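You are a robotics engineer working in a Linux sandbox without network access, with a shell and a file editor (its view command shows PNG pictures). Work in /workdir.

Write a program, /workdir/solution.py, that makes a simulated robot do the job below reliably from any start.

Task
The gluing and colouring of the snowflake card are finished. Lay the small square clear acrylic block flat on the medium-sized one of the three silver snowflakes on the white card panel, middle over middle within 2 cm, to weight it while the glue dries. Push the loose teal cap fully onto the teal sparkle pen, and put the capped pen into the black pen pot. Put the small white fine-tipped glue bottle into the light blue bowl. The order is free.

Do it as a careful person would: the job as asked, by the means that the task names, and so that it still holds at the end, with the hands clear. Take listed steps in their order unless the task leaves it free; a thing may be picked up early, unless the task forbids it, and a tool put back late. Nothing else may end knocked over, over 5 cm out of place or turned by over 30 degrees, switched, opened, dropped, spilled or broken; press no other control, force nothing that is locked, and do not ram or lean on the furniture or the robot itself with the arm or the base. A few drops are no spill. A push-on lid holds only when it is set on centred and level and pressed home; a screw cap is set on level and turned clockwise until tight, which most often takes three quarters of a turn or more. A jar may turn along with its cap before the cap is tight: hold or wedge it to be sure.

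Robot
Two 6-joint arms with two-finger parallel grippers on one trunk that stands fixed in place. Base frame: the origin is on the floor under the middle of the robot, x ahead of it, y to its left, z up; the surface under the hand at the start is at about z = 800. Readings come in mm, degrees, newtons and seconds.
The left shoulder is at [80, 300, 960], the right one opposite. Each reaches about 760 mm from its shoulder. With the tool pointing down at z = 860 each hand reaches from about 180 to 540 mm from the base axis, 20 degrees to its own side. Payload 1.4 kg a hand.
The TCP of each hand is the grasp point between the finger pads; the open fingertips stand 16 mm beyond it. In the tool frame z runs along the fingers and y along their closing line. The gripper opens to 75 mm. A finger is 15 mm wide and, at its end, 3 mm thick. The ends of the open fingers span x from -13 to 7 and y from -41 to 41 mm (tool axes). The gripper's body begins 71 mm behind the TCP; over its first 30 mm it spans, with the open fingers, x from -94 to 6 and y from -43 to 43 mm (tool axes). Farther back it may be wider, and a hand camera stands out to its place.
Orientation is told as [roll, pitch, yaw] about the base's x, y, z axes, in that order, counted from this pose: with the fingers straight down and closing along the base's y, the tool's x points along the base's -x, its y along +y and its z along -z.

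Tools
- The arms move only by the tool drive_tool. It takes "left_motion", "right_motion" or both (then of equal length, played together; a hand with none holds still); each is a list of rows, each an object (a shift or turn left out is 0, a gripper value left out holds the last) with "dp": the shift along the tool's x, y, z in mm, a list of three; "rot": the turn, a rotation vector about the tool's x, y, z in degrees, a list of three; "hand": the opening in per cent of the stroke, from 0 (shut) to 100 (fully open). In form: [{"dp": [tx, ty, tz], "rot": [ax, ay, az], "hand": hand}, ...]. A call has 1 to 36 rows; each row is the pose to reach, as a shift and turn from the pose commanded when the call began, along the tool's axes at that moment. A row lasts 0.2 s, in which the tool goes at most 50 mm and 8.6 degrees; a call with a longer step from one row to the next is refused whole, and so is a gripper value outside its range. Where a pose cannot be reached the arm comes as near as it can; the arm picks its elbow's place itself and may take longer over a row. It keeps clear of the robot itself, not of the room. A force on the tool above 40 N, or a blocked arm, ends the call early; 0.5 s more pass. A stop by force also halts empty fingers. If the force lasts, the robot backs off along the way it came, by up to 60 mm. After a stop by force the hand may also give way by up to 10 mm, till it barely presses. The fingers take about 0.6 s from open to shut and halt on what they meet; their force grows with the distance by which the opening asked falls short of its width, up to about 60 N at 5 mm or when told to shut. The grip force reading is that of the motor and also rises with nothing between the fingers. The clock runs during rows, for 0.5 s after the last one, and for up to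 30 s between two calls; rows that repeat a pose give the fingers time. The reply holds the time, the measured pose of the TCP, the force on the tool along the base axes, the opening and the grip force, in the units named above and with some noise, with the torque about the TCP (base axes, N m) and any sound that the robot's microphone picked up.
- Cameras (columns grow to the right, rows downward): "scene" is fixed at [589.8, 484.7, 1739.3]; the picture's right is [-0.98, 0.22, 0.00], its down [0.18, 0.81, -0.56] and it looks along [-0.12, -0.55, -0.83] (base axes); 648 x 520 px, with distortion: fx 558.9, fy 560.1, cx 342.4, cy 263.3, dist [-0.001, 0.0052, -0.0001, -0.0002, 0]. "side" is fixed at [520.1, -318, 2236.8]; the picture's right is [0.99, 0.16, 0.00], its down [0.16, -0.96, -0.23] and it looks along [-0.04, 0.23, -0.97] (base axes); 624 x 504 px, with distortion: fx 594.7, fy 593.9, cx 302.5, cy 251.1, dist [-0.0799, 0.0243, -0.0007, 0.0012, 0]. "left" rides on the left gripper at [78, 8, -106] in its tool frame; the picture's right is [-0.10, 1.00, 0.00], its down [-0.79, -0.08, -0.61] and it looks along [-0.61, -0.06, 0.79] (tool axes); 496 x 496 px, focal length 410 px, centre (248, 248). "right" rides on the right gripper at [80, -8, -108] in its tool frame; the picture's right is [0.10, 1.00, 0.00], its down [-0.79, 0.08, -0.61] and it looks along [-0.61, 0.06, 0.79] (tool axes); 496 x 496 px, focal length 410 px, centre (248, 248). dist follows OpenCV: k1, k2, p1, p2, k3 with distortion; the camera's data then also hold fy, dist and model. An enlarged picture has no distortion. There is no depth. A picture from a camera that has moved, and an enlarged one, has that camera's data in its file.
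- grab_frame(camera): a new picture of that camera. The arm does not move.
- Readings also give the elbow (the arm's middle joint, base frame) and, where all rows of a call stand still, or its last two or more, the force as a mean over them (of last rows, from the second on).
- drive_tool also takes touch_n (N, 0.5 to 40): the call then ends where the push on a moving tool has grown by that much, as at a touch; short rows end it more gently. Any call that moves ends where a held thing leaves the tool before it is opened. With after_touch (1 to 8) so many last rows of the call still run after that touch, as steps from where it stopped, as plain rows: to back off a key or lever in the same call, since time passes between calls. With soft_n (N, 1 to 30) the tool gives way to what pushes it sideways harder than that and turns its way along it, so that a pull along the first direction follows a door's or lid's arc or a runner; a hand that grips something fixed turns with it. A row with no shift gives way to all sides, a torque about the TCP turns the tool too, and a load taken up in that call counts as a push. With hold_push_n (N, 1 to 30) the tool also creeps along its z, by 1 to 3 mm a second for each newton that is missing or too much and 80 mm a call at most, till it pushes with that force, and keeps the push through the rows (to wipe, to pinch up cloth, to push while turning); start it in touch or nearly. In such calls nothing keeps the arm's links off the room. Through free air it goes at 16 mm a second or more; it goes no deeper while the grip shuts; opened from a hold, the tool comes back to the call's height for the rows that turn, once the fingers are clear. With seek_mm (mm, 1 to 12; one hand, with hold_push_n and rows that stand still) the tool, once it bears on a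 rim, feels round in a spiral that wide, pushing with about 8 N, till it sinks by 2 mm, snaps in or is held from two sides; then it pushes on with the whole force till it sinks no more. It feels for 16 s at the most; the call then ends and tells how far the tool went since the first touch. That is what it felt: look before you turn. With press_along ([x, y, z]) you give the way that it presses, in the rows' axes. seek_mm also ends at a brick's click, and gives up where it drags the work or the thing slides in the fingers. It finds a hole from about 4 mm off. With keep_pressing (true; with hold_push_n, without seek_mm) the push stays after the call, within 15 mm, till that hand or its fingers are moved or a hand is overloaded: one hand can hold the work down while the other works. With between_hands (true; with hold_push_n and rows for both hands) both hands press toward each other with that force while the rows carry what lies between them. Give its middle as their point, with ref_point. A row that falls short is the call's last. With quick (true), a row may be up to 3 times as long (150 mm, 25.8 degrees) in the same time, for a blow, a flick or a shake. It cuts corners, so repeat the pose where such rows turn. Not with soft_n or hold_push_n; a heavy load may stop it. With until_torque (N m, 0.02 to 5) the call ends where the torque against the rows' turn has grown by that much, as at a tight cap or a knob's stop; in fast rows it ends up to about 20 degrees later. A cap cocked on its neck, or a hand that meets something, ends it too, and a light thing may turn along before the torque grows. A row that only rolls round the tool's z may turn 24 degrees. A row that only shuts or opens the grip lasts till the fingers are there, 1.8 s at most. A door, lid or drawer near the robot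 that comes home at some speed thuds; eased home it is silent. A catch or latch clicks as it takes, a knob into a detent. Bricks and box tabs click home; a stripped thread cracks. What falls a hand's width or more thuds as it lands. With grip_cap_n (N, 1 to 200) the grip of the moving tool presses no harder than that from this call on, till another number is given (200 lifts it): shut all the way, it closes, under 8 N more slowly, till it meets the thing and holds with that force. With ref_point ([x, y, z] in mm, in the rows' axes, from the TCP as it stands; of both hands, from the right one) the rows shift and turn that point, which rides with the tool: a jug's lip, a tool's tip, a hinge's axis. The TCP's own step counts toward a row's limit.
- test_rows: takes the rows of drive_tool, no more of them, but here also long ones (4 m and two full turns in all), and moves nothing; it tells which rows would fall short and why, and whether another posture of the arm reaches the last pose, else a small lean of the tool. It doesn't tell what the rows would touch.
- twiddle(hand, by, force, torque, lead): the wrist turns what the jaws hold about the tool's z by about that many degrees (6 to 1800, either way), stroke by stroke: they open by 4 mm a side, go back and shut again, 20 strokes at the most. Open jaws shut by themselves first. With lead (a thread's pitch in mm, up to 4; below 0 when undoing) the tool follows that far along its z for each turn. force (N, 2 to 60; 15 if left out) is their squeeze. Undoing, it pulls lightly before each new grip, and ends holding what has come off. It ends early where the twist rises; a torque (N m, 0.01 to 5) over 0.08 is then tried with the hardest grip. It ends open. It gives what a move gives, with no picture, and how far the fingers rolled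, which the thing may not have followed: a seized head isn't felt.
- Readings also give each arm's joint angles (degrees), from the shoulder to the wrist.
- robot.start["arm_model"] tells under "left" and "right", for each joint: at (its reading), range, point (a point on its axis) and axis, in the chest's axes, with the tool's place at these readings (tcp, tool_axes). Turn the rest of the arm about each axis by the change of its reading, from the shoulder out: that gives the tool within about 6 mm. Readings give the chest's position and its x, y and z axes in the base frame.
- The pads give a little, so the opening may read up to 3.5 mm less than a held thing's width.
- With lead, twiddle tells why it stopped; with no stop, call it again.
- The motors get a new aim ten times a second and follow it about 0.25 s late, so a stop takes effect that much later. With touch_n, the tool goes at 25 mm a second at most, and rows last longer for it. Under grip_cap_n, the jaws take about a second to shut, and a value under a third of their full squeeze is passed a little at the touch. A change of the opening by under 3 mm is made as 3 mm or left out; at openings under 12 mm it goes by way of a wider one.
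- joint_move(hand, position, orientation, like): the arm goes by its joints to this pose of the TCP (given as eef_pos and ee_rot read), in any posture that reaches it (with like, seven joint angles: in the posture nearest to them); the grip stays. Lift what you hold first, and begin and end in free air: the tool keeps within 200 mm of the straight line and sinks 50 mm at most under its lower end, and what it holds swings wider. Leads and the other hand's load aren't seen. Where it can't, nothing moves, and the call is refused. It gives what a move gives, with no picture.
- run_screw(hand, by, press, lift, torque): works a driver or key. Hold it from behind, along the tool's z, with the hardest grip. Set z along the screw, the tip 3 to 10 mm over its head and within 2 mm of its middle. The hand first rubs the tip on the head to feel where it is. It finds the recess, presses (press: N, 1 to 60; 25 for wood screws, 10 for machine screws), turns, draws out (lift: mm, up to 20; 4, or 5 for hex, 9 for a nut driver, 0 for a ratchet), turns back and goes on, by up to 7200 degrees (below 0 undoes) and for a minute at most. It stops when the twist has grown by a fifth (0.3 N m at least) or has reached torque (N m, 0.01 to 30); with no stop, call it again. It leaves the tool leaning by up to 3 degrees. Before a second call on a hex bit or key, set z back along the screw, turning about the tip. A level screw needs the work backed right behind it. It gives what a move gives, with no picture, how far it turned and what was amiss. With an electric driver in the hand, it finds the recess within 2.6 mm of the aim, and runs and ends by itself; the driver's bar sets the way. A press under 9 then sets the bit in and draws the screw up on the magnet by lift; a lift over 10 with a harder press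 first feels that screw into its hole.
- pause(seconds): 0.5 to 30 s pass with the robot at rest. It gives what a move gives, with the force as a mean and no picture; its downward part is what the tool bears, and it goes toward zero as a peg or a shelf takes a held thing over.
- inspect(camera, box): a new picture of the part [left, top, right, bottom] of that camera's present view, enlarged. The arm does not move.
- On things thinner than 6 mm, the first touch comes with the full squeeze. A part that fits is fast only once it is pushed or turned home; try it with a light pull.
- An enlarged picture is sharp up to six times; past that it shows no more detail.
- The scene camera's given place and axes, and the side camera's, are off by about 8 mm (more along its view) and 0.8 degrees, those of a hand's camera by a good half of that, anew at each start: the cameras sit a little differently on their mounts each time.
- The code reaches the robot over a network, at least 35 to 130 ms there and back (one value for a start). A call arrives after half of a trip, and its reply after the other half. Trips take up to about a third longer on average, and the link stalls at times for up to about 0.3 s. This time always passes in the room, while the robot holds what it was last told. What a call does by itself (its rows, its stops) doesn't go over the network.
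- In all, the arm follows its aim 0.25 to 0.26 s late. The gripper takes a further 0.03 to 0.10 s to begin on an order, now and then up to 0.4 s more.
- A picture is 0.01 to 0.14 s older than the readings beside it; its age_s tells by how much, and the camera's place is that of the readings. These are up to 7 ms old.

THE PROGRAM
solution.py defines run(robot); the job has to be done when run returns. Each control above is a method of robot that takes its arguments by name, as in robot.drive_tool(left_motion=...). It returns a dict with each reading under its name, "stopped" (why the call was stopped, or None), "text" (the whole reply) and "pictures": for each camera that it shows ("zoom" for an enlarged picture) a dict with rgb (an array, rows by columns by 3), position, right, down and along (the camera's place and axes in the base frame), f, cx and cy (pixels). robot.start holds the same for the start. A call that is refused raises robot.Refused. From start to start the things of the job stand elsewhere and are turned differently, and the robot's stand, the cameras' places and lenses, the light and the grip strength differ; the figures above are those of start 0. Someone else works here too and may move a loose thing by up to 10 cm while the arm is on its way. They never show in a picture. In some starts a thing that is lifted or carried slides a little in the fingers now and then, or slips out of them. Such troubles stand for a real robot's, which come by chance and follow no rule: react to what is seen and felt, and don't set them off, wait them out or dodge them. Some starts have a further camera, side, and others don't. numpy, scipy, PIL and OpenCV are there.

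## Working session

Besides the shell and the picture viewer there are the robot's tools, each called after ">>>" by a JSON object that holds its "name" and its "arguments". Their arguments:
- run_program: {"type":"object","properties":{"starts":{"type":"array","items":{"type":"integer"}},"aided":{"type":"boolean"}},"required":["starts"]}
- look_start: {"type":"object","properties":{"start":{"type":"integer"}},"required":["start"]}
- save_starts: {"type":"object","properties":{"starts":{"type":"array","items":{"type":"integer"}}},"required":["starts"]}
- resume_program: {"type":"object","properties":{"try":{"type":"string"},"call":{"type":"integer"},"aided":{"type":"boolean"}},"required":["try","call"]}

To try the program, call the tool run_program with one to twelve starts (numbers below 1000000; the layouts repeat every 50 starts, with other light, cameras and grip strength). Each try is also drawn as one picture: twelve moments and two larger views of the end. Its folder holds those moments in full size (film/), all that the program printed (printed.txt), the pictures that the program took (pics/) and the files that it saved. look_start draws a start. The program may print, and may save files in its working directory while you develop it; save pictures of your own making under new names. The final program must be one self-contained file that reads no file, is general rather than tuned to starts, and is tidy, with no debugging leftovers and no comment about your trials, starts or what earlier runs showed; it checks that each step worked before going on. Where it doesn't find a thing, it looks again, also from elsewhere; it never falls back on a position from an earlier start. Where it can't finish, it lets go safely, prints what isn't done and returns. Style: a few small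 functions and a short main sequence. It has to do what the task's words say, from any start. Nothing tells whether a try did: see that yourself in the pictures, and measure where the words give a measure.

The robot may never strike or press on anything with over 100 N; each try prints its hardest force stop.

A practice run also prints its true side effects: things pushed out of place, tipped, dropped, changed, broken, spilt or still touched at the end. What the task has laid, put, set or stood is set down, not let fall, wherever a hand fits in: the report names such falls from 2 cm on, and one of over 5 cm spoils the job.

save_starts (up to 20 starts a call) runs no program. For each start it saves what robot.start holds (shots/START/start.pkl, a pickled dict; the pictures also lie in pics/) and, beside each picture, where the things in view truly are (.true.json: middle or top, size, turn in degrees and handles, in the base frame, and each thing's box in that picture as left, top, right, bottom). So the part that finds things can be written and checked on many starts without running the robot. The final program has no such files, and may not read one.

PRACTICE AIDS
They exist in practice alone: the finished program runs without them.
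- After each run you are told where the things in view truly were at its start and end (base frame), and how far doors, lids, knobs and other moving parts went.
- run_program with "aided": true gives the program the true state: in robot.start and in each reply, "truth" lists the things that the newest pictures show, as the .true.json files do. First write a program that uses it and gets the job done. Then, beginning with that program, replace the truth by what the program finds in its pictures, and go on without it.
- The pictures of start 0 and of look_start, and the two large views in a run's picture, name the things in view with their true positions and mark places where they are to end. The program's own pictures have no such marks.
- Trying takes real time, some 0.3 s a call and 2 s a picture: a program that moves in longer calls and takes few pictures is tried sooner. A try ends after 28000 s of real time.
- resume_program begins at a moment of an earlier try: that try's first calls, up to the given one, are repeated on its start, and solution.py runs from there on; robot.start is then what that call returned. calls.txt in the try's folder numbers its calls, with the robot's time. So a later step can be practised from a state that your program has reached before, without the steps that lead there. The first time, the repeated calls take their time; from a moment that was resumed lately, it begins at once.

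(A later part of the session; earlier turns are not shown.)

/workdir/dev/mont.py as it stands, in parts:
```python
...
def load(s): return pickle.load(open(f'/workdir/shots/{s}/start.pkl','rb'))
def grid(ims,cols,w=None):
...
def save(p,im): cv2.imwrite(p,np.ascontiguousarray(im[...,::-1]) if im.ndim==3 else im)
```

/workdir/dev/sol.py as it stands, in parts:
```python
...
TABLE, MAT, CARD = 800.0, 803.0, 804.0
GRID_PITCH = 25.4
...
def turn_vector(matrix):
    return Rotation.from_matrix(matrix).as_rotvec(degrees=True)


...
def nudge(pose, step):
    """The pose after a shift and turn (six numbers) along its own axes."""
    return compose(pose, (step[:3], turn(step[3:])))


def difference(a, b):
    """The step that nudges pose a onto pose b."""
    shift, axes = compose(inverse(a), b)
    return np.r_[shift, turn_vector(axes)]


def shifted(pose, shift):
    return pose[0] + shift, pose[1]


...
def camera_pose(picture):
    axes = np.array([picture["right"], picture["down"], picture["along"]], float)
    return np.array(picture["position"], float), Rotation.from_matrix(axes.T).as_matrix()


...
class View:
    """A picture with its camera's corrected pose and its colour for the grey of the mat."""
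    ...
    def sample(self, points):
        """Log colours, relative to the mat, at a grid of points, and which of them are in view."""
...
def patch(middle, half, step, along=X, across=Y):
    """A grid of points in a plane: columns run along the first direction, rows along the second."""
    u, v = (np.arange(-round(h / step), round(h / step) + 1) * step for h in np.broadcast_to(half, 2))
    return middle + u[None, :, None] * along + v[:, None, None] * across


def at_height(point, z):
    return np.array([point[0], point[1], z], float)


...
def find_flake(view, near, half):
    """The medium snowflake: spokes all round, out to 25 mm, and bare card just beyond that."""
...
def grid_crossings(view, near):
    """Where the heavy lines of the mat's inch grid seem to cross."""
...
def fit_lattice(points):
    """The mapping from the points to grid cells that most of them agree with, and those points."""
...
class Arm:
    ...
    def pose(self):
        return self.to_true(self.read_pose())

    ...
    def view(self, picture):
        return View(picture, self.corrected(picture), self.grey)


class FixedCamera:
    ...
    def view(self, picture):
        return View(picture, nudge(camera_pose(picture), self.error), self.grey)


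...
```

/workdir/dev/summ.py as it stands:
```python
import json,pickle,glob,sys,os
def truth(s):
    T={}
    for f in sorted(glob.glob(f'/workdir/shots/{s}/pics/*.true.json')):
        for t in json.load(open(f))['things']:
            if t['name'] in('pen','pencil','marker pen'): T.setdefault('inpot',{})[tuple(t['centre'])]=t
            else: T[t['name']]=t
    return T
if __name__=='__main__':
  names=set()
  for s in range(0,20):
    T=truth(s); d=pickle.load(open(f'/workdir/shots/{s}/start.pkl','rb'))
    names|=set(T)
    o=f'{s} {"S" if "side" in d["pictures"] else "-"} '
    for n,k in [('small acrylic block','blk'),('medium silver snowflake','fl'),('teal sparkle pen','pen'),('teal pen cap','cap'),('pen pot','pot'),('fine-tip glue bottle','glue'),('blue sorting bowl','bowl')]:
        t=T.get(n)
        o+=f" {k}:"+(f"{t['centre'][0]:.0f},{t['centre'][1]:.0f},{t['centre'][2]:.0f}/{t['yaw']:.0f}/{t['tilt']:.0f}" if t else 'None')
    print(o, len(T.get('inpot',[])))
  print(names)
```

```bash
cd /workdir && cat src/20_pictures.py
```

```text
# ---------------------------------------------------------------- pictures

def camera_pose(picture):
    axes = np.array([picture["right"], picture["down"], picture["along"]], float)
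    return np.array(picture["position"], float), Rotation.from_matrix(axes.T).as_matrix()


@dataclass
class View:
    """A picture with its camera's corrected pose and its colour for the grey of the mat."""
    picture: dict
    pose: tuple
    grey: np.ndarray

    def project(self, points):
        local = (points - self.pose[0]) @ self.pose[1]
        depth = np.maximum(local[..., 2], 1.0)
        x, y, p = local[..., 0] / depth, local[..., 1] / depth, self.picture
        k1, k2, p1, p2, k3 = p.get("dist", np.zeros(5))
        r2 = x * x + y * y
        gain = 1 + r2 * (k1 + r2 * (k2 + r2 * k3))
        u = x * gain + 2 * p1 * x * y + p2 * (r2 + 2 * x * x)
        v = y * gain + 2 * p2 * x * y + p1 * (r2 + 2 * y * y)
        return np.stack([p["cx"] + p["f"] * u, p["cy"] + p.get("fy", p["f"]) * v], axis=-1)

    def sample(self, points):
        """Log colours, relative to the mat, at a grid of points, and which of them are in view."""
        rgb = self.picture["rgb"]
        pixels = (self.project(points) - 0.5).astype(np.float32)
        seen = ((pixels > 0) & (pixels < np.array(rgb.shape[1::-1]) - 1)).all(axis=-1)
        colour = cv2.remap(np.ascontiguousarray(rgb), pixels[..., 0], pixels[..., 1],
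                           cv2.INTER_LINEAR, borderMode=cv2.BORDER_REPLICATE)
        return np.log((colour + 8.0) / (self.grey + 8.0)).astype(np.float32), seen


def patch(middle, half, step, along=X, across=Y):
    """A grid of points in a plane: columns run along the first direction, rows along the second."""
    u, v = (np.arange(-round(h / step), round(h / step) + 1) * step for h in np.broadcast_to(half, 2))
    return middle + u[None, :, None] * along + v[:, None, None] * across


def at_height(point, z):
    return np.array([point[0], point[1], z], float)


def peak(score):
    return np.unravel_index(np.argmax(score), score.shape)


def find_flake(view, near, half):
    """The medium snowflake: spokes all round, out to 25 mm, and bare card just beyond that."""
    points = patch(at_height(near, CARD), half, 1.0)
    colour, seen = view.sample(points)
    light = np.clip(160 + 50 * colour.mean(axis=2), 0, 255)
    ink = np.minimum(abs(light - cv2.medianBlur(light.astype(np.uint8), 41)) / 50, 0.2) * seen
    y, x = np.mgrid[-31:32, -31:32]
    radius = np.hypot(x, y)
    disc, ring = (radius > 9) & (radius < 25), (radius > 27) & (radius < 31)
    spokes, inside, beyond = (abs(signal.fftconvolve(ink, k / abs(k).sum(), "same"))
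                              for k in (disc * np.exp(12j * np.arctan2(y, x)), disc, ring))
    score = spokes / np.sqrt(inside + 0.01) * np.clip(1.3 - beyond / (inside + 0.01), 0, 1)
    return points[peak(score)], score.max()


def grid_crossings(view, near):
    """Where the heavy lines of the mat's inch grid seem to cross."""
    points = patch(at_height(near, MAT), 200, 0.5)
    colour, seen = view.sample(points)
    light = colour.mean(axis=2)
    ridges = [ndimage.gaussian_filter(light, sigma, order=order)
              for sigma, order in (((2.0, 9), (2, 0)), ((9, 2.0), (0, 2)))]
    score = np.minimum(*ridges) * ndimage.minimum_filter(seen, 25)
    return points[(score == ndimage.maximum_filter(score, 61)) & (score > 0.001)]


def fit_lattice(points):
    """The mapping from the points to grid cells that most of them agree with, and those points."""
    best = None, np.zeros(len(points), bool)
    for seed in points[np.argsort(np.linalg.norm(points - np.median(points, axis=0), axis=1))[:20]]:
        mapping = np.vstack([np.c_[np.eye(2), -seed] / GRID_PITCH, Z])
        for reach, slack in ((45, 0.2), (70, 0.15), (100, 0.1), (150, 0.08), (400, 0.06), (400, 0.04)):
            cells = cv2.perspectiveTransform(points[None], mapping)[0]
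            good = (abs(cells - cells.round()).max(axis=1) < slack) & (np.linalg.norm(points - seed, axis=1) < reach)
            if good.sum() < 6 or min(np.ptp(cells[good].round(), axis=0)) < 1:
                break
            if reach < 100:
                mapping[:2] = np.linalg.lstsq(np.c_[points[good], np.ones(good.sum())], cells[good].round(), rcond=None)[0].T
            else:
                mapping = cv2.findHomography(points[good], cells[good].round())[0]
            if mapping is None:
                break
        else:
            best = max(best, (mapping, good), key=lambda fit: fit[1].sum())
    return best


def pose_over_mat(view, near):
    """The camera's pose in the axes of the mat's grid, counted from the snowflake, or None."""
    flake, score = find_flake(view, near, 80)
    crossings = grid_crossings(view, flake)
    if score < 0.06 or len(crossings) < 20:
        return None
    mapping, good = fit_lattice(crossings[:, :2])
    if good.sum() < 20:
        return None
    cells = cv2.perspectiveTransform(np.vstack([flake, crossings[good]])[None, :, :2], mapping)[0]
    marks = np.c_[(cells[1:].round() - cells[0]) * GRID_PITCH, np.full(good.sum(), MAT - CARD)]
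    start, pixels = shifted(view.pose, -flake), view.project(crossings[good])
    fit = least_squares(lambda step: (View(view.picture, nudge(start, step), view.grey).project(marks) - pixels).ravel(),
                        np.zeros(6), loss="soft_l1", f_scale=0.5)
    return nudge(start, fit.x)


def mat_colour(view, flake):
    colour, seen = view.sample(patch(at_height(flake, MAT), 90, 3.0))
    return np.exp(np.median(colour[seen], axis=0)) * (view.grey + 8) - 8


def fingertip_pixels(pictures):
    """The tips of the open fingers, which alone stay dark in all of a hand camera's pictures."""
    light = np.max([p["rgb"] for p in pictures], axis=(0, 3)).astype(np.float32)
    tips = []
    for left in (90, 290):
        window = cv2.GaussianBlur(light, (0, 0), 0.8)[160:320, left:left + 120]
        limit = (np.percentile(window[-30:], 15) + np.median(window[:25])) / 2
        labels = ndimage.label(window < limit)[0]
        rows, columns = np.nonzero(labels == np.argmax(np.bincount(labels[-1])[1:]) + 1)
        tips.append([left + columns[rows <= rows.min() + 3].mean() + 0.5, 160 + rows.min()])
    return np.array(tips)
```

```bash
cd /workdir && cat src/30_arm.py src/40_calib.py
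```

```text
# ---------------------------------------------------------------- the arms

FULL_OPENING = 75.0
FINGERTIPS = np.array([[6.0, -39.0, 16.0], [6.0, 39.0, 16.0]])
TRUNK = np.array([[0, y, 135, 905] for y in range(-400, 401, 50)], float)
NOTHING = np.zeros((0, 3))


def hand_points(opening):
    """Points all over the hand and its camera, in tool axes."""
    points = []
    for z in range(16, -57, -12):
        for x in np.linspace(7, max(-94, -5 - 1.05 * (16 - z) - 1.3 * max(0, -27 - z)), 8):
            points += [(x, s * (opening / 2 + t), z) for s in (-1, 1) for t in (0, 3 + 0.3 * (16 - z))]
    points += product(np.linspace(-94, 6, 8), np.linspace(-45, 45, 7), (-71, -86, -101))
    points += [(-44, 0, z) + 33 * level(a) for z in range(-120, -201, -20) for a in range(0, 360, 30)]
    points += [(x, y, -120) for x in range(-10, 80, 10) for y in (-10, 10)]
    points += [(89 + x, y, z - 120) for x, z in ((17, 2), (-17, -2), (2, -17), (-2, 17)) for y in (-22, 0, 22)]
    return np.array(points, float)


def gap_to(points, posts):
    """The least gap between points and upright cylinders given as x, y, radius, top."""
    beside = np.linalg.norm(points[:, None, :2] - posts[:, :2], axis=2) - posts[:, 2]
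    return np.maximum(beside, points[:, 2:] - posts[:, 3]).min()


def eased(count):
    t = np.arange(1, count + 1) / count
    return t * t * (3 - 2 * t)


class Arm:
    """One arm, worked in true poses: its readings are corrected by what calibration found."""

    def __init__(self, robot, name, readings):
        self.robot, self.name, self.side, self.readings = robot, name, SIDES[name], readings
        self.mount = compose(inverse(self.read_pose()), camera_pose(robot.start["pictures"][name]))
        self.errors = np.zeros(21)  # joint offsets, sag, the tool's offset, the camera's offset
        self.grey = np.full(3, 170.0)
        self.load = NOTHING  # points on what it holds, in tool axes

    def read_pose(self):
        axes = Rotation.from_euler("xyz", self.readings[self.name + "_ee_rot"], degrees=True).as_matrix()
        return np.array(self.readings[self.name + "_eef_pos"], float), axes @ TOOL_DOWN

    def to_true(self, read):
        q = solve_joints(self.side, read)[0]
        levers = np.array([[1, 0.6, 0.25], [0, 1, 0.4], [0, 0, 1]]) @ np.sin(link_angles(q))
        bent = q + self.errors[:6] + np.r_[0, self.errors[6:9] * levers, 0, 0]
        return nudge(nudge(read, difference(forward(self.side, q), forward(self.side, bent))), self.errors[9:15])

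    def to_read(self, true):
        return compose(true, compose(inverse(self.to_true(true)), true))

    def pose(self):
        return self.to_true(self.read_pose())

    def opening(self):
        return self.readings[self.name + "_grip_width"]

    def room(self, pose):
        return solve_joints(self.side, self.to_read(pose))[1]

    def corrected(self, picture):
        tool = self.to_true(compose(camera_pose(picture), inverse(self.mount)))
        return compose(tool, nudge(self.mount, self.errors[15:]))

    def clearance(self, pose, posts, opening=None):
        """The least gap between the posts or the trunk and the forearm, the hand or its load."""
        hand = hand_points(self.opening() if opening is None else opening)
        elbow, wrist, joint = arm_points(self.side, solve_joints(self.side, pose)[0])
        outward = np.cross(joint - wrist, np.cross(Z, joint - [60, 300 * self.side, 0]))
        links = np.vstack([np.linspace(elbow, wrist, 8), joint, joint - 65 * unit(outward)])
        posts = np.vstack([TRUNK, posts])
        return min(gap_to(np.vstack([hand, self.load]) @ pose[1].T + pose[0], posts),
                   gap_to(links, posts) - 42, links[:, 2].min() - 42 - TABLE)

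    def drive(self, steps, **options):
        """Run rows, given as steps from the present aim. A stop of the call is Trouble."""
        rows = [{"dp": list(step[:3]), "rot": list(step[3:])} for step in steps]
        self.call(rows, **options)
        if self.readings["stopped"]:
            raise Trouble(f"{self.name} hand: {self.readings['stopped']}")

    def call(self, rows, **options):
        self.readings.update(self.robot.drive_tool(**{self.name + "_motion": rows}, **options))

    def grip(self, opening, force=200):
        self.call([{"hand": min(100.0, 100 * opening / FULL_OPENING)}], grip_cap_n=force)

    def step(self, goal, speed=60):
        """One straight move from where the hand is read to be, which also takes out its lag."""
        step = difference(self.read_pose(), self.to_read(goal))
        rows = max(np.linalg.norm(step[:3]) / (0.2 * speed), np.linalg.norm(step[3:]) / 4)
        self.drive([step * t for t in eased(min(int(rows) + 1, 36))])

    def settle(self, goal, within=1.2, tries=5):
        for _ in range(tries):
            miss = difference(self.pose(), goal)
            if np.linalg.norm(miss[:3]) < within and np.linalg.norm(miss[3:]) < 0.5 * within:
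                break
            self.step(goal)

    def slide(self, goal, stops=(0.3, 0.7, 1.0), speed=60):
        """Go along a straight line, coming back onto it at each stop."""
        start = self.pose()
        for t in stops:
            self.step(nudge(start, difference(start, goal) * t), speed)

    def joint_path(self, poses):
        joints = [solve_joints(self.side, self.to_read(pose))[0] for pose in poses]
        return np.vstack([np.linspace(a, b, int(abs(b - a).max() / 2.5) + 2) for a, b in zip(joints, joints[1:])])

    def route(self, goal, posts):
        """A joint path to the goal that keeps off the posts and the table, rising only as needed."""
        start, routes = self.pose(), []
        bounds = np.vstack([posts, [500, 0, 2000, TABLE + 10]])
        wanted = min(25, *(self.clearance(pose, bounds) - 3 for pose in (start, goal)))
        for first, last in sorted(product((0, 50, 110, 180, 260), repeat=2), key=sum):
            over = [self.raised(start, first), self.raised(goal, last)]
            path = self.joint_path([start, *over, goal])
            gap = min(self.clearance(self.to_true(forward(self.side, q)), bounds) for q in path)
            if gap >= wanted:
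                return path
            routes.append((gap, path))
        gap, path = max(routes, key=lambda route: route[0])
        if gap < min(wanted, 5):
            raise Trouble(f"the {self.name} hand finds no free way")
        return path

    def raised(self, pose, height):
        """The pose so much higher, its fingers swung forward as far as the arm needs for that."""
        hinge = level(bearing(pose[0] - [60, 300 * self.side, 0]) - 90)
        options = [(pose[0] + Z * height, turn(hinge * swing) @ pose[1]) for swing in range(0, 50, 10)]
        return next((option for option in options if height and self.room(option) > 3), pose)

    def travel(self, goal, posts, speed=160):
        poses = [forward(self.side, q) for q in self.route(goal, posts)]
        legs = [difference(a, b) for a, b in zip(poses, poses[1:])]
        clock = np.cumsum([0] + [max(np.linalg.norm(leg[:3]) / min(0.2 * speed, 30), np.linalg.norm(leg[3:]) / 5, 1e-3)
                                 for leg in legs])
        places = np.interp(eased(int(clock[-1]) + 2) * clock[-1], clock, np.arange(len(clock)))
        rows = [nudge(poses[int(t)], legs[min(int(t), len(legs) - 1)] * (t % 1)) for t in places]
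        base = self.read_pose()
        for first in range(0, len(rows), 36):
            self.drive([difference(base, row) for row in rows[first:first + 36]])
            base = rows[first:first + 36][-1]
        self.settle(goal, within=4, tries=2)

    def park(self, posts):
        self.travel((np.array([290.0, 340 * self.side, 1090]), attitude(0, 55)), posts)

    def view(self, picture):
        return View(picture, self.corrected(picture), self.grey)


class FixedCamera:
    """A camera in the room, with the correction to its given pose."""

    def __init__(self, robot, name):
        self.robot, self.name = robot, name
        self.error, self.grey = np.zeros(6), np.full(3, 170.0)

    def view(self, picture):
        return View(picture, nudge(camera_pose(picture), self.error), self.grey)


def look(camera, points=None):
    """A new view from an arm's or a fixed camera, enlarged to show the points if any are given."""
    robot, name = camera.robot, camera.name
    if points is None:
        return camera.view(robot.grab_frame(camera=name)["pictures"][name])
    whole = camera.view(robot.start["pictures"][name])
    if isinstance(camera, Arm):
        whole.pose = compose(camera.pose(), nudge(camera.mount, camera.errors[15:]))
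    size = np.array(whole.picture["rgb"].shape[1::-1])
    pixels = whole.project(np.reshape(points, (-1, 3))).clip(0, size)
    half = size * np.clip((np.ptp(pixels, axis=0) / size).max(), 1 / 6, 1) / 2
    middle = np.clip((pixels.min(axis=0) + pixels.max(axis=0)) / 2, half, size - half)
    box = [int(round(v)) for v in (*(middle - half), *(middle + half))]
    return camera.view(robot.inspect(camera=name, box=box)["pictures"]["zoom"])


# ---------------------------------------------------------------- calibration

ERROR_SPREAD = np.r_[np.full(6, 1.2), np.full(3, 0.4), np.full(3, 3.0), 0.7, 0.7, 3.0, np.full(3, 4.0), np.full(3, 0.3)]
VIEW_SPREAD = np.r_[np.full(3, 1.0), np.full(3, 0.15)]


def viewpoint(arm, target, posts, swing, pitch, roll, nearest=200):
    """A free pose from which the hand's camera sees the target just beyond the fingertips."""
    axes = attitude(bearing(target - [60, 300 * arm.side, 0]) + swing * arm.side, pitch, roll * arm.side)
    for distance in range(nearest, 600, 20):
        pose = target - axes @ (arm.mount[0] + distance * np.array([-0.37, 0.0, 0.93])), axes
        if pose[0][2] > TABLE + 80 and arm.room(pose) > 6 and arm.clearance(pose, posts) > 30:
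            return pose
    return None


def survey_mat(arm, flake, posts):
    """Pictures of the mat from varied postures, each with the camera's pose over the mat."""
    pictures, sightings = [], []
    for swing, pitch, roll in ((0, 85, 0), (15, 60, 65), (45, 55, 20), (0, 45, 0), (-30, 55, -15),
                               (-10, 60, -65), (0, 70, 100), (0, 70, 30), (20, 70, -30), (0, 60, 0)):
        pose = viewpoint(arm, flake, posts, swing, pitch, roll)
        if pose is None or len(sightings) >= 7:
            continue
        arm.travel(pose, posts)
        view = look(arm)
        pictures.append(view.picture)
        over_mat = pose_over_mat(view, flake)
        if over_mat is not None:
            sightings.append((view.picture, over_mat))
            arm.grey = mat_colour(view, flake)
    arm.park(posts)
    if len(sightings) < 3:
        raise Trouble(f"the {arm.name} camera does not make out the mat")
    return sightings, fingertip_pixels(pictures)


def calibrate(arms, flake, posts):
    """Fit each arm's errors so that its camera poses agree with the mat. Gives the mat's pose."""
    surveys = [survey_mat(arm, flake, posts) for arm in arms]

    def misfit(x):
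        mat, parts = (at_height(x, CARD), turn(Z * x[2])), [x[2:3] / 3]
        for arm, (sightings, tips), errors in zip(arms, surveys, x[3:].reshape(len(arms), -1)):
            arm.errors = errors
            own_view = View(sightings[0][0], nudge(arm.mount, errors[15:]), arm.grey)
            parts += [errors / ERROR_SPREAD, (own_view.project(FINGERTIPS) - tips).ravel()]
            parts += [difference(arm.corrected(picture), compose(mat, over_mat)) / VIEW_SPREAD
                      for picture, over_mat in sightings]
        return np.concatenate(parts)

    x = least_squares(misfit, np.r_[flake[:2], np.zeros(1 + len(arms) * len(ERROR_SPREAD))]).x
    x = least_squares(misfit, x, loss="soft_l1", f_scale=2).x
    misfit(x)
    return at_height(x, CARD), turn(Z * x[2])


def calibrate_fixed(camera, mat):
    view = look(camera, patch(mat[0], 200, 200))
    over_mat = pose_over_mat(view, mat[0])
    if over_mat is not None:
        camera.error = difference(camera_pose(view.picture), compose(mat, over_mat))
    camera.grey = mat_colour(view, mat[0])
```

```bash
cd /workdir && cat dev/m_data.py dev/devlog.py dev/build.sh; ls runs/008_start17 runs/008_start17/pics; cat runs/008_start17/calls.txt | cut -c1-200
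```

```text
def run(robot):
    note_truth(robot.start)
    readings=dict(robot.start)
    left,right=arms=[Arm(robot,n,readings) for n in SIDES]
    cams=[FixedCamera(robot,n) for n in ('scene','side') if n in robot.start['pictures']]
    pot=TRUTH['pen pot']['centre'];posts=np.array([[pot[0],pot[1],50,978]])
    for a in arms:
        a.step(shifted(a.pose(),Z*(985-a.pose()[0][2])),120); a.park(posts[:0])
    v=look(cams[0]);flake,sc=find_flake(v,[620,0],(330,400))
    t=time.process_time()
    mat=calibrate(arms,flake,posts)
    LOG('flake err',mat[0]-TRUTH['medium silver snowflake']['centre'],turn_vector(mat[1]),'t',readings['time'],'cpu',round(time.process_time()-t,1))
    for a in arms: LOG(a.name,a.errors)
    D={'mat':mat,'views':[]}
    for c in cams:
        calibrate_fixed(c,mat);v=look(c);note_truth(robot.grab_frame(camera=c.name));D[c.name]=dumpview(v)
    D['truth']=dict(TRUTH)
    for n,r in [('teal pen cap',50),('teal sparkle pen',90),('pen pot',110),('fine-tip glue bottle',80),('small acrylic block',70),('blue sorting bowl',80)]:
        c=np.array(TRUTH[n]['centre']);D['zoom',n]=dumpview(look(cams[0],patch(c,r,r)))
    for a,n,pitch in [(right,'fine-tip glue bottle',60),(right,'small acrylic block',45),(left,'small acrylic block',42),(left,'teal sparkle pen',70),(left,'teal pen cap',60)]:
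        c=np.array(TRUTH[n]['centre']);yaw=TRUTH[n]['yaw']
        hs={'fine-tip glue bottle':[0],'small acrylic block':[yaw+k*90 for k in range(4)],'teal sparkle pen':[-90],'teal pen cap':range(-100,30,10)}[n]
        if 'pen' in n: c=c+[0,25,0]*np.array(n=='teal sparkle pen')
        P=[(c+Z*8-attitude(h,p)[:,2]*80,attitude(h,p)) for h in hs for p in (pitch,pitch-10)]
        P=max(P,key=lambda p:min(a.room(p),a.clearance(p,posts),20))
        try:
            a.travel(P,posts);v=look(a);note_truth(robot.grab_frame(camera='scene'));D['views'].append((n,dumpview(v),dict(TRUTH)))
        except Trouble as e: LOG(n,e)
        if a is right and 'block' in n:
            for pt in (90,60,42):
                P=(np.array([flake[0]-200,-130.,840]) if 0 else np.array([mat[0][0]-260,mat[0][1]-40.,860]),attitude(35,pt))
                if min(np.linalg.norm(P[0][:2]-TRUTH[k]['centre'][:2]) for k in ('small acrylic block','fine-tip glue bottle'))<70 or a.room(P)<3 or np.linalg.norm((P[0]-level(35)*130)[:2]-TRUTH['blue sorting bowl']['centre'][:2])<85: continue
                a.travel(P,posts);a.slide((at_height(P[0],824),P[1]));a.drive([np.r_[P[1].T@Z*-d,0,0,0] for d in (4,8,12,16,20)])
                p,R=a.pose();LOG('touch pitch',pt,'tips z',(p+FINGERTIPS@R.T)[:,2],readings['right_force']);a.slide(shifted(P,Z*20),(1,))
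            a.park(posts)
    left.park(posts)
    pickle.dump(D,open('z.pkl','wb'))

import pickle, time, traceback
np.set_printoptions(precision=1,suppress=True,linewidth=200)
_F=open('log.txt','w')
def LOG(*a): print(*a,file=_F,flush=True)
TRUTH={}
def note_truth(r):
    for t in r.get('truth') or []:
        if t['name'] not in ('pen','pencil'): TRUTH[t['name']]=t
def dumpview(v): return (v.picture,v.pose,v.grey)
#!/bin/bash
# build.sh [extra]: concatenates the parts (plus a dev main) into solution.py
cd /workdir; cat src/[0-9]*.py > dev/sol.py; cp dev/sol.py solution.py
[ -n "$1" ] && cat dev/devlog.py dev/$1 >> solution.py
python3 -m py_compile solution.py
runs/008_start17:
calls.txt
film
film.png
log.txt
pics
printed.txt
solution.py

runs/008_start17/pics:
000_left.json
000_left.png
000_right.json
000_right.png
000_scene.json
000_scene.png
000_side.json
000_side.png
008_scene.json
008_scene.png
012_left.json
012_left.png
016_left.json
016_left.png
020_left.json
020_left.png
024_left.json
024_left.png
028_left.json
028_left.png
1 1.4 s drive_tool
2 3.8 s drive_tool
3 4.7 s drive_tool
4 6.3 s drive_tool
5 8.7 s drive_tool
6 9.5 s drive_tool
7 9.6 s grab_frame
8 14.0 s drive_tool
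9 14.8 s drive_tool
10 14.9 s grab_frame
11 19.1 s drive_tool
12 19.9 s drive_tool
13 20.0 s grab_frame
14 22.9 s drive_tool
15 23.9 s drive_tool
16 24.6 s drive_tool
17 24.7 s grab_frame
18 27.3 s drive_tool
19 28.3 s drive_tool
20 28.4 s grab_frame
21 32.4 s drive_tool
22 33.4 s drive_tool
23 33.5 s grab_frame
24 37.9 s drive_tool
```

```bash
cd /workdir && cat dev/mont.py && python3 -c "
import sys; sys.path.insert(0,'dev')
from PIL import Image
import numpy as np
fs=['008_scene','012_left','016_left','020_left','024_left','028_left']
ims=[Image.open(f'runs/008_start17/pics/{f}.png').convert('RGB').resize((496,496)) for f in fs]
M=Image.new('RGB',(496*3,496*2))
for i,im in enumerate(ims): M.paste(im,((i%3)*496,(i//3)*496))
M.save('v/a.png')
"; cat runs/008_start17/pics/012_left.json
```

```text
import pickle,sys,numpy as np,cv2
def load(s): return pickle.load(open(f'/workdir/shots/{s}/start.pkl','rb'))
def grid(ims,cols,w=None):
    H=max(i.shape[0] for i in ims);W=max(i.shape[1] for i in ims)
    rows=(len(ims)+cols-1)//cols
    G=np.zeros((H*rows,W*cols,3),np.uint8)
    for k,i in enumerate(ims):
        if i.ndim==2: i=np.dstack([i]*3)
        G[k//cols*H:k//cols*H+i.shape[0],k%cols*W:k%cols*W+i.shape[1]]=i
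    if w: G=cv2.resize(G,(w,int(G.shape[0]*w/G.shape[1])),interpolation=cv2.INTER_AREA)
    return G
def save(p,im): cv2.imwrite(p,np.ascontiguousarray(im[...,::-1]) if im.ndim==3 else im)
{"position": [525.8, 10.8, 962.5], "right": [-0.6938, 0.5819, -0.4244], "down": [0.1111, 0.6687, 0.7352], "along": [0.7116, 0.4629, -0.5286], "f": 409.5, "cx": 248.0, "cy": 248.0, "age_s": 0.04}
```

View /workdir/v/a.png

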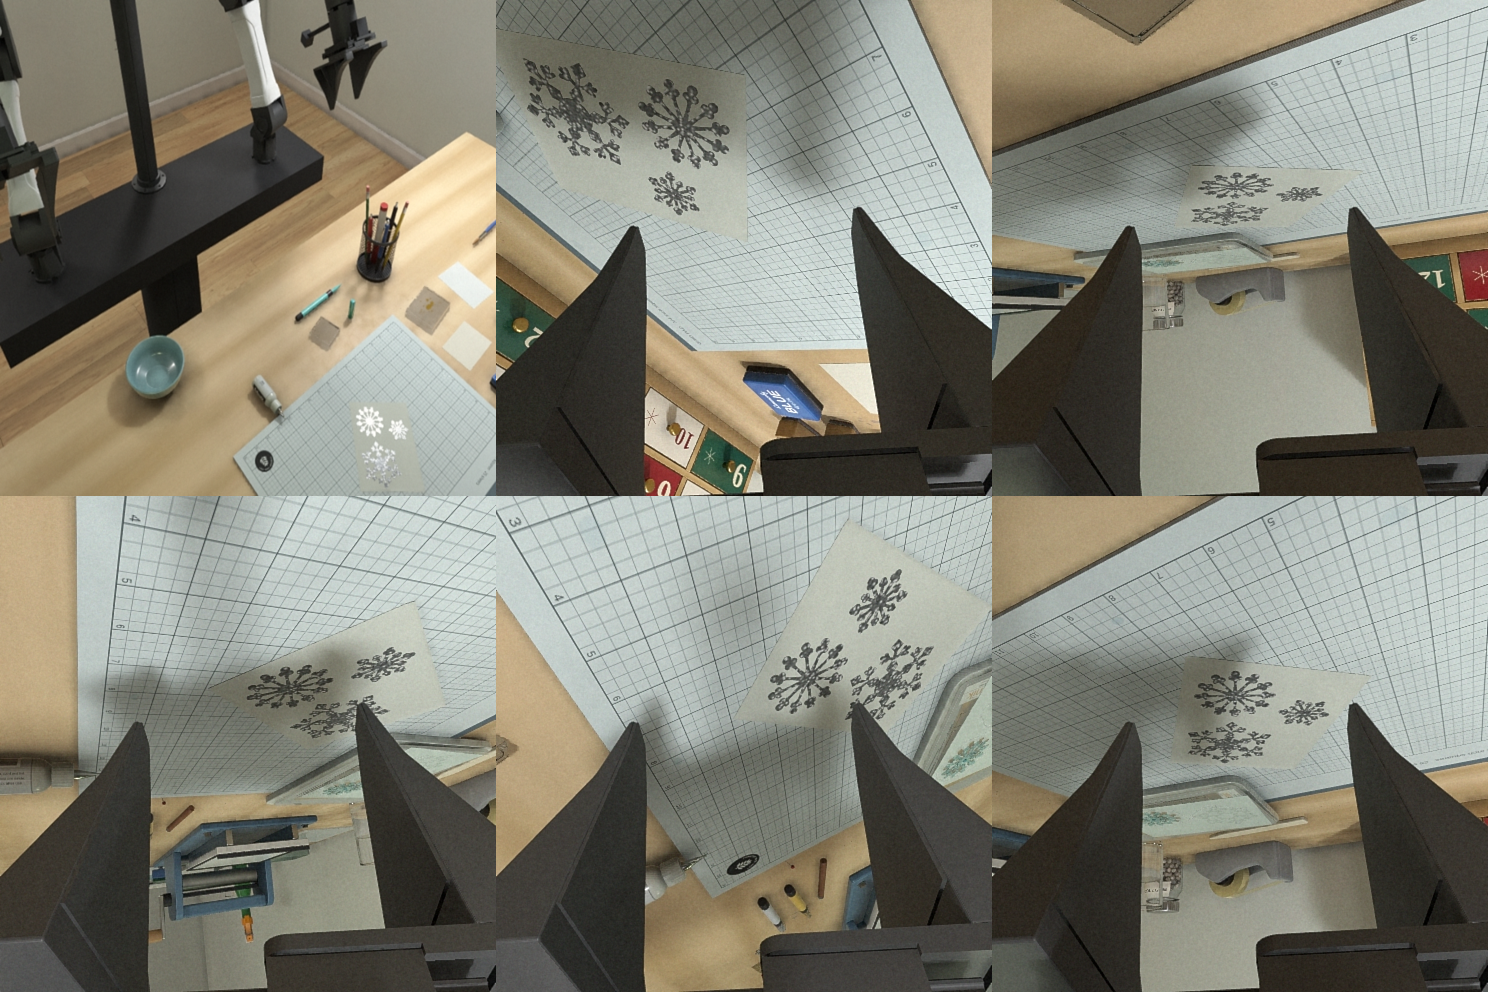

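```bash
cd /workdir && cat > dev/rp.py <<'EOF'
import json,numpy as np
from PIL import Image
def pic(path):
    d=json.load(open(path+'.json'));d['rgb']=np.array(Image.open(path+'.png').convert('RGB'));return d
EOF
python3 -c "
import sys; sys.path.insert(0,'dev')
from sol import *
from rp import pic
from mont import *
np.set_printoptions(precision=1,suppress=True)
p=pic('runs/008_start17/pics/008_scene');v=View(p,camera_pose(p),np.full(3,170.))
fl,sc=find_flake(v,[620,0],(330,400));print(fl,sc)
ims=[]
for f in ['012_left','016_left','020_left','024_left','028_left']:
    p=pic('runs/008_start17/pics/'+f);v=View(p,camera_pose(p),np.full(3,170.))
    f2,s2=find_flake(v,fl,80);c=grid_crossings(v,f2);m,g=fit_lattice(c[:,:2]);print(f,f2,round(s2,3),len(c),g.sum(),p['position'],p['along'])
    col,seen=v.sample(patch(at_height(fl,MAT),200,1.0));ims.append(np.clip(np.exp(col)*170*seen[...,None],0,255).astype(np.uint8))
save('v/a.png',grid(ims,3))
"; cat runs/008_start17/log.txt; python3 dev/summ.py 2>/dev/null | head -3
```

```text
[665.  71. 804.] 0.0831673834314445
012_left [707.  53. 804.] 0.03 88 0 [525.8, 10.8, 962.5] [0.7116, 0.4629, -0.5286]
016_left [689.  -4. 804.] 0.022 113 0 [440.9, 154.9, 906.3] [0.9034, -0.4097, -0.1263]
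020_left [704.  15. 804.] 0.024 87 0 [565.5, 225.2, 922.3] [0.4121, -0.851, -0.3254]
024_left [744.  51. 804.] 0.043 85 46 [587.8, 202.4, 964.1] [0.1973, -0.7872, -0.5844]
028_left [587.  19. 804.] 0.024 67 47 [487.7, 138.9, 950.7] [0.8394, -0.3827, -0.3861]
0 S  blk:452,-39,805/-28/0 fl:727,3,804/-88/0 pen:495,99,806/-90/90 cap:560,130,820/-90/0 pot:446,280,849/5/0 glue:575,-120,812/-90/90 bowl:487,-332,821/37/0 6
1 S  blk:462,-12,805/119/0 fl:627,53,804/-88/0 pen:395,149,806/-90/90 cap:460,180,820/-90/0 pot:455,393,849/-88/0 glue:475,-70,812/-90/90 bowl:311,-175,821/-164/0 6
2 S  blk:472,-49,805/103/0 fl:727,3,804/-88/0 pen:495,99,806/-90/90 cap:560,130,820/-90/0 pot:505,321,849/-76/0 glue:575,-120,812/-90/90 bowl:576,-382,821/98/0 6
```

View /workdir/v/a.png

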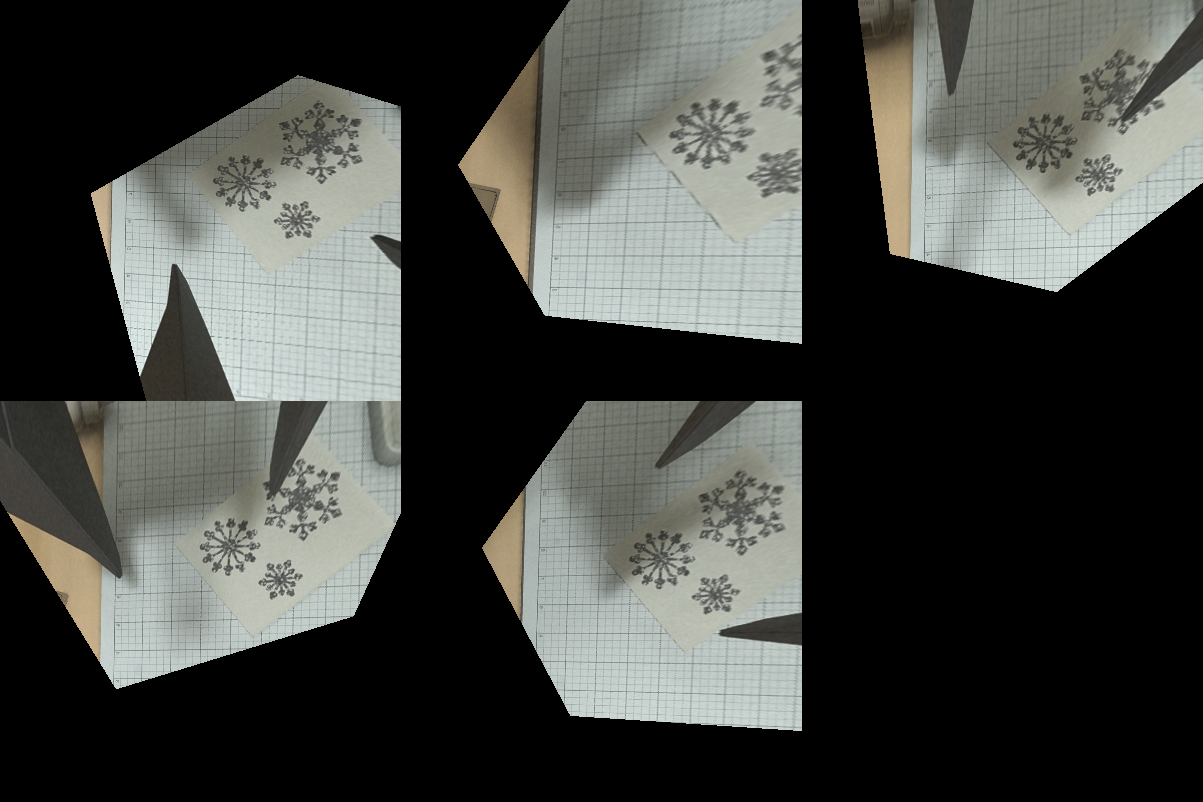

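```bash
cd /workdir && python3 dev/summ.py 2>/dev/null | sed -n '18p;10p;13p;7p'; cat dev/matpose.py dev/fitcal.py dev/evalcal.py; cat runs/008_start17/pics/000_left.json; python3 - <<'EOF'
import pickle
d=pickle.load(open('/workdir/shots/17/start.pkl','rb'))
print(d['text'][:1500])
EOF
```

```text
6 S  blk:410,17,805/-105/0 fl:677,53,804/-88/0 pen:445,149,806/-90/90 cap:510,180,820/-90/0 pot:485,399,849/38/0 glue:525,-70,812/-90/90 bowl:457,-246,821/-7/0 6
9 S  blk:426,-55,805/38/0 fl:577,-47,804/-88/0 pen:345,49,806/-90/90 cap:None pot:328,264,849/49/0 glue:425,-170,812/-90/90 bowl:406,-373,821/-137/0 6
12 S  blk:423,-63,805/-100/0 fl:627,3,804/-88/0 pen:395,99,806/-90/90 cap:460,130,820/-90/0 pot:350,259,849/78/0 glue:475,-120,812/-90/90 bowl:442,-214,821/168/0 6
17 S  blk:503,108,805/-76/0 fl:677,53,804/-88/0 pen:445,149,806/-90/90 cap:510,180,820/-90/0 pot:459,315,849/-40/0 glue:525,-70,812/-90/90 bowl:367,-214,821/139/0 6
import numpy as np,cv2,pickle
from geo import *
RES=.5;X0,X1,Y0,Y1=-170,220,-220,300
def hp(im):
    g=cv2.cvtColor(im,cv2.COLOR_RGB2GRAY).astype(np.float32)+3
    g=np.log(cv2.GaussianBlur(g,(0,0),1.0))
    return g-cv2.GaussianBlur(g,(0,0),10)
_T=None
def template():
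    global _T
    if _T is None: _T=pickle.load(open('/workdir/dev/mat2.pkl','rb'))
    return _T
def matpose(p,fl,z=803.):
    T=template();Th=hp(T)
    M=np.zeros(T.shape[:2],np.uint8);M[185:1030,112:760]=1;M[710:,535:]=0;M[820:885,:165]=0
    sift=cv2.SIFT_create(contrastThreshold=.02)
    def g8(im): return np.clip(128+hp(im)*250,0,255).astype(np.uint8)
    k1,d1=sift.detectAndCompute(g8(T),M)
    w=lambda uv:np.c_[fl[0]+X0+uv[:,0]*RES,fl[1]+Y1-uv[:,1]*RES,np.full(len(uv),z)]
    im,ok=ortho(p,fl[0]+X0,fl[0]+X1,fl[1]+Y0,fl[1]+Y1,z,RES)
    # coarse: card template under small turns
    best=None;a=cv2.GaussianBlur(hp(im)*ok,(0,0),2);a=np.clip(a,-.3,.3)
    tp=cv2.GaussianBlur(Th,(0,0),2)
    for ang in range(-8,9,2):
      for sc in (.9,.95,1,1.05,1.1):
        Mx=cv2.getRotationMatrix2D((400,620),ang,sc)
        t=cv2.warpAffine(tp,Mx,T.shape[1::-1])[490:750:2,280:540:2]
        r=cv2.matchTemplate(a[::2,::2].copy(),t.copy(),cv2.TM_CCORR);r/=np.linalg.norm(t);r[:245-45]=-9;r[245+45:]=-9;r[:,:140-45]=-9;r[:,140+45:]=-9;_,m,_,l=cv2.minMaxLoc(r)
        if best is None or m>best[0]: best=(m,Mx,np.array(l)*2-[280,490])
    pts=np.array([[340,600],[430,540],[462,675],[400,620.]])
    uv=proj(p,w(pts@best[1][:,:2].T+best[1][:,2]+best[2]))
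    c=np.array(p['position'])
    v=least_squares(lambda v:np.r_[(proj(moved(p,v),w(pts))-uv).ravel()/2,v[:3]/10,v[3:]/3],np.zeros(6)).x
    for it,(rad,S) in enumerate([(110,5),(150,5),(200,5),(270,5),(350,5),(600,5),(600,3),(600,3)]):
        q=moved(p,v);im,ok=ortho(q,fl[0]+X0,fl[0]+X1,fl[1]+Y0,fl[1]+Y1,z,RES);a=hp(im);A=[];B=[]
        for y in range(210,1000,30):
            for x in range(140,740,30):
                if np.hypot(x-400,y-620)>rad or not M[y-24:y+25,x-24:x+25].all() or not ok[y-30:y+31,x-30:x+31].all(): continue
                r=cv2.matchTemplate(a[y-24-S:y+25+S,x-24-S:x+25+S],Th[y-24:y+25,x-24:x+25],cv2.TM_CCOEFF_NORMED);_,m,_,(i,j)=cv2.minMaxLoc(r)
                if m<.55 or i in(0,2*S) or j in(0,2*S): continue
                di=.5*(r[j,i-1]-r[j,i+1])/(r[j,i-1]-2*m+r[j,i+1]);dj=.5*(r[j-1,i]-r[j+1,i])/(r[j-1,i]-2*m+r[j+1,i])
                A.append([x,y]);B.append([x+i-S+di,y+j-S+dj])
        if len(A)<5: continue
        X=w(np.array(A,float));uv=proj(q,w(np.array(B)))
        r=least_squares(lambda v:np.r_[(proj(moved(p,v),X)-uv).ravel()/.3,v[:3]/10,v[3:]/3],v,loss='soft_l1');v=r.x
    if len(A)<5: return v,0,9,None
    return v,len(A),np.median(abs(r.fun[:-6]))*.3,(X,uv)
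import sys; sys.path.insert(0,'/workdir/dev')
from geo import *
from kin import *
np.set_printoptions(precision=1,suppress=True,linewidth=170)
for run in ['005_start1','006_start9','006_start12','006_start6']:
  D=pickle.load(open(f'/workdir/runs/{run}/cal.pkl','rb'))
  for h in SIDE:
    d=[o for o in D if o[0]==h]
    def res(x,pr=True):
        r=[]
        for _,rt,dp,_,q,Pr,Rr,v in d:
            a=np.radians([q[1],q[1]+q[2]-13.76,q[1]+q[2]+q[3]]);s=np.sin(a)
            g=np.array([0,s[0]+.6*s[1]+.25*s[2],s[1]+.4*s[2],s[2],0,0])*np.r_[0,x[12:15],0,0]
            p0,R0=fk(h,q);p1,R1=fk(h,q+x[:6]+g)
            p1=p1+R1@x[6:9];R1=R1@Rot.from_rotvec(x[9:12],degrees=True).as_matrix()
            r.append(np.r_[(p1-p0-dp),(Rot.from_matrix(R0.T@R1).as_rotvec(degrees=True)-rt)*5])
        r=np.array(r)
        return np.r_[r.ravel(),x[:6]/1,x[6:9]/5,x[9:12]/3,x[12:]/.5] if pr else r
    x=least_squares(res,np.zeros(15)).x;r=res(x,False)
    print(run,h[0],'dq',x[:6],'t',x[6:9],'r',x[9:12],'g',x[12:],'res mm',r[:,:3].std(0),'deg',(r[:,3:].std(0)/5).round(2)*10,'/10')
import sys; sys.path.insert(0,'/workdir/dev')
from matpose import *
from kin import *
np.set_printoptions(precision=1,suppress=True,linewidth=150)
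run=sys.argv[1]
fl,log=pickle.load(open(f'/workdir/runs/{run}/z.pkl','rb'))
out=[]
for l in log:
    if l[0]=='side':continue
    h,P,R,o,p=l
    v,n,e,c=matpose(p,fl)
    if n<40 or e>.15: continue
    Pr,Rr=reading(o,h);dR=Rot.from_rotvec(v[3:],degrees=True).as_matrix()
    tcp=p['position']+v[:3]+dR@(Pr-p['position'])
    if len(sys.argv)>2: print(h[0],joints(o,h).round(0),'rot(tool)',Rr.T@v[3:],'tcp',tcp-Pr,'tool',Rr.T@(tcp-Pr),n)
    out.append((h,Rr.T@v[3:],tcp-Pr,Rr.T@(tcp-Pr),joints(o,h),Pr,Rr,v))
pickle.dump(out,open(f'/workdir/runs/{run}/cal.pkl','wb'))
for h in SIDE:
    a=np.array([np.r_[o[1],o[2],o[3]] for o in out if o[0]==h]);print(run,h,len(a),'mean',a.mean(0),'sd',a.std(0))
{"position": [227.5, 308.7, 997.1], "right": [0.1052, 0.9944, 0.0076], "down": [0.779, -0.0871, 0.6209], "along": [0.6181, -0.0594, -0.7838], "f": 409.5, "cx": 248.0, "cy": 248.0, "age_s": 0.031}time: 0.0
left_eef_pos: [308.2, 300.4, 890.5]
left_ee_rot: [0.3, -0.7, -0.5]
left_force: [-0.4, -0.3, 0.1]
left_ft_torque: [0.02, 0.0, 0.0]
left_grip_width: 75.1
left_gripper_force: 0.0
left_joint angles: [0.1, 7.3, 0.0, 117.4, 54.5, 90.3, -0.3]
left_elbow: [113.9, 300.0, 1222.0]
right_eef_pos: [399.1, -300.4, 888.0]
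right_ee_rot: [0.4, -0.3, 0.0]
right_force: [0.3, 0.0, -0.4]
right_ft_torque: [-0.01, -0.03, -0.01]
right_grip_width: 75.1
right_gripper_force: 0.0
right_joint angles: [-0.2, 26.8, 0.0, 92.5, 60.5, 89.6, -0.3]
right_elbow: [199.1, -300.1, 1196.0]
chest position: [0.1, 0.2, 959.7]
chest axes: [[1.0, 0.0, 0.0], [0.0, 1.0, 0.0], [0.0, 0.0, 1.0]]
```

```bash
cd /workdir && python3 - <<'EOF'
import re
s=open('src/20_pictures.py').read()
old=s[s.index('def fit_lattice'):s.index('def mat_colour')]
new='''def fit_lattice(points):
    """The mapping from the points to grid cells that most of them agree with, and those points."""
    best = None, np.zeros(len(points), bool)
    seeds = points[np.argsort(np.linalg.norm(points - np.median(points, axis=0), axis=1))[:20]]
    for seed, pitch in product(seeds, GRID_PITCH * np.array([0.8, 0.9, 1, 1.12, 1.25, 1.4])):
        mapping = np.vstack([np.c_[np.eye(2), -seed] / pitch, Z])
        for reach, slack in ((1.8, 0.2), (2.8, 0.15), (4, 0.1), (6, 0.08), (16, 0.06), (16, 0.04)):
            cells = cv2.perspectiveTransform(points[None], mapping)[0]
            good = (abs(cells - cells.round()).max(axis=1) < slack) & (np.linalg.norm(cells, axis=1) < reach)
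            if good.sum() < 6 or min(np.ptp(cells[good].round(), axis=0)) < 1:
                break
            if reach < 4:
                mapping[:2] = np.linalg.lstsq(np.c_[points[good], np.ones(good.sum())], cells[good].round(), rcond=None)[0].T
            else:
                mapping = cv2.findHomography(points[good], cells[good].round())[0]
            if mapping is None:
                break
        else:
            best = max(best, (mapping, good), key=lambda fit: fit[1].sum())
    return best


def pose_over_mat(view, near):
    """The camera's pose in the axes of the mat's grid, counted from the snowflake, or None."""
    crossings = grid_crossings(view, near)
    mapping, good = fit_lattice(crossings[:, :2]) if len(crossings) else (None, [])
    if sum(good) < 20:
        return None
    cells = cv2.perspectiveTransform(np.vstack([near, crossings[good]])[None, :, :2], mapping)[0]
    marks = at_height(near, MAT) + np.c_[(cells[1:].round() - cells[0]) * GRID_PITCH, np.zeros(sum(good))]
    pixels = view.project(crossings[good])
    fit = least_squares(lambda step: (view.nudged(step).project(marks) - pixels).ravel(),
                        np.zeros(6), loss="soft_l1", f_scale=0.5)
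    flake, score = find_flake(view.nudged(fit.x), near, 110)
    return shifted(nudge(view.pose, fit.x), -flake) if score > 0.06 else None


'''
s=s.replace(old,new)
s=s.replace('''    def project(self, points):''','''    def nudged(self, step):
        return View(self.picture, nudge(self.pose, step), self.grey)

    def project(self, points):''')
open('src/20_pictures.py','w').write(s)
EOF
dev/build.sh; python3 -c "
import sys,time; sys.path.insert(0,'dev')
from sol import *
from rp import pic
from mont import *
np.set_printoptions(precision=1,suppress=True)
fl=np.array([665,71,804.]);true=np.array([677,53,804.])
ims=[]
for f in ['012_left','016_left','020_left','024_left','028_left']:
    p=pic('runs/008_start17/pics/'+f);v=View(p,camera_pose(p),np.full(3,170.))
    t=time.time();o=pose_over_mat(v,fl);t=time.time()-t
    if o is None: print(f,None);continue
    T=shifted(o,true);print(f,T[0]-v.pose[0],turn_vector(T[1]@v.pose[1].T),'cam axes',difference(v.pose,T),round(t,2))
    col,seen=View(p,T,v.grey).sample(patch(at_height(true,MAT),200,1.0));ims.append(np.clip(np.exp(col)*170*seen[...,None],0,255).astype(np.uint8))
save('v/a.png',grid(ims,3))
"
```

```text
012_left [ 3.6  5.7 -8.9] [ 0.7  4.4 -0.9] cam axes [ 4.6 -2.3  9.9  2.5  2.3  3. ] 0.21
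016_left None
020_left [  1.8   7.1 -11.3] [ 0.1  3.3 -0.9] cam axes [  2.  -13.2  -1.6   1.1  -2.1  -2.5] 0.14
024_left None
028_left None
```

```bash
cd /workdir && python3 -c "
import sys,time; sys.path.insert(0,'dev')
from sol import *
from rp import pic
from mont import *
np.set_printoptions(precision=1,suppress=True)
fl=np.array([665,71,804.]);true=np.array([677,53,804.])
ims=[]
for f in ['016_left','024_left','028_left']:
    p=pic('runs/008_start17/pics/'+f);v=View(p,camera_pose(p),np.full(3,170.))
    c=grid_crossings(v,fl);m,g=fit_lattice(c[:,:2])
    col,seen=v.sample(patch(at_height(fl,MAT),200,.667));im=np.clip(np.exp(col)*170*seen[...,None],0,255).astype(np.uint8)
    for q,k in zip(c,g): cv2.circle(im,tuple(int(a) for a in (q[:2]-fl[:2])/.667+300),3,(0,255,0) if k else (255,0,0),-1)
    ims.append(im);print(g.sum())
save('v/a.png',grid(ims,3))
"
```

```text
42
43
50
```

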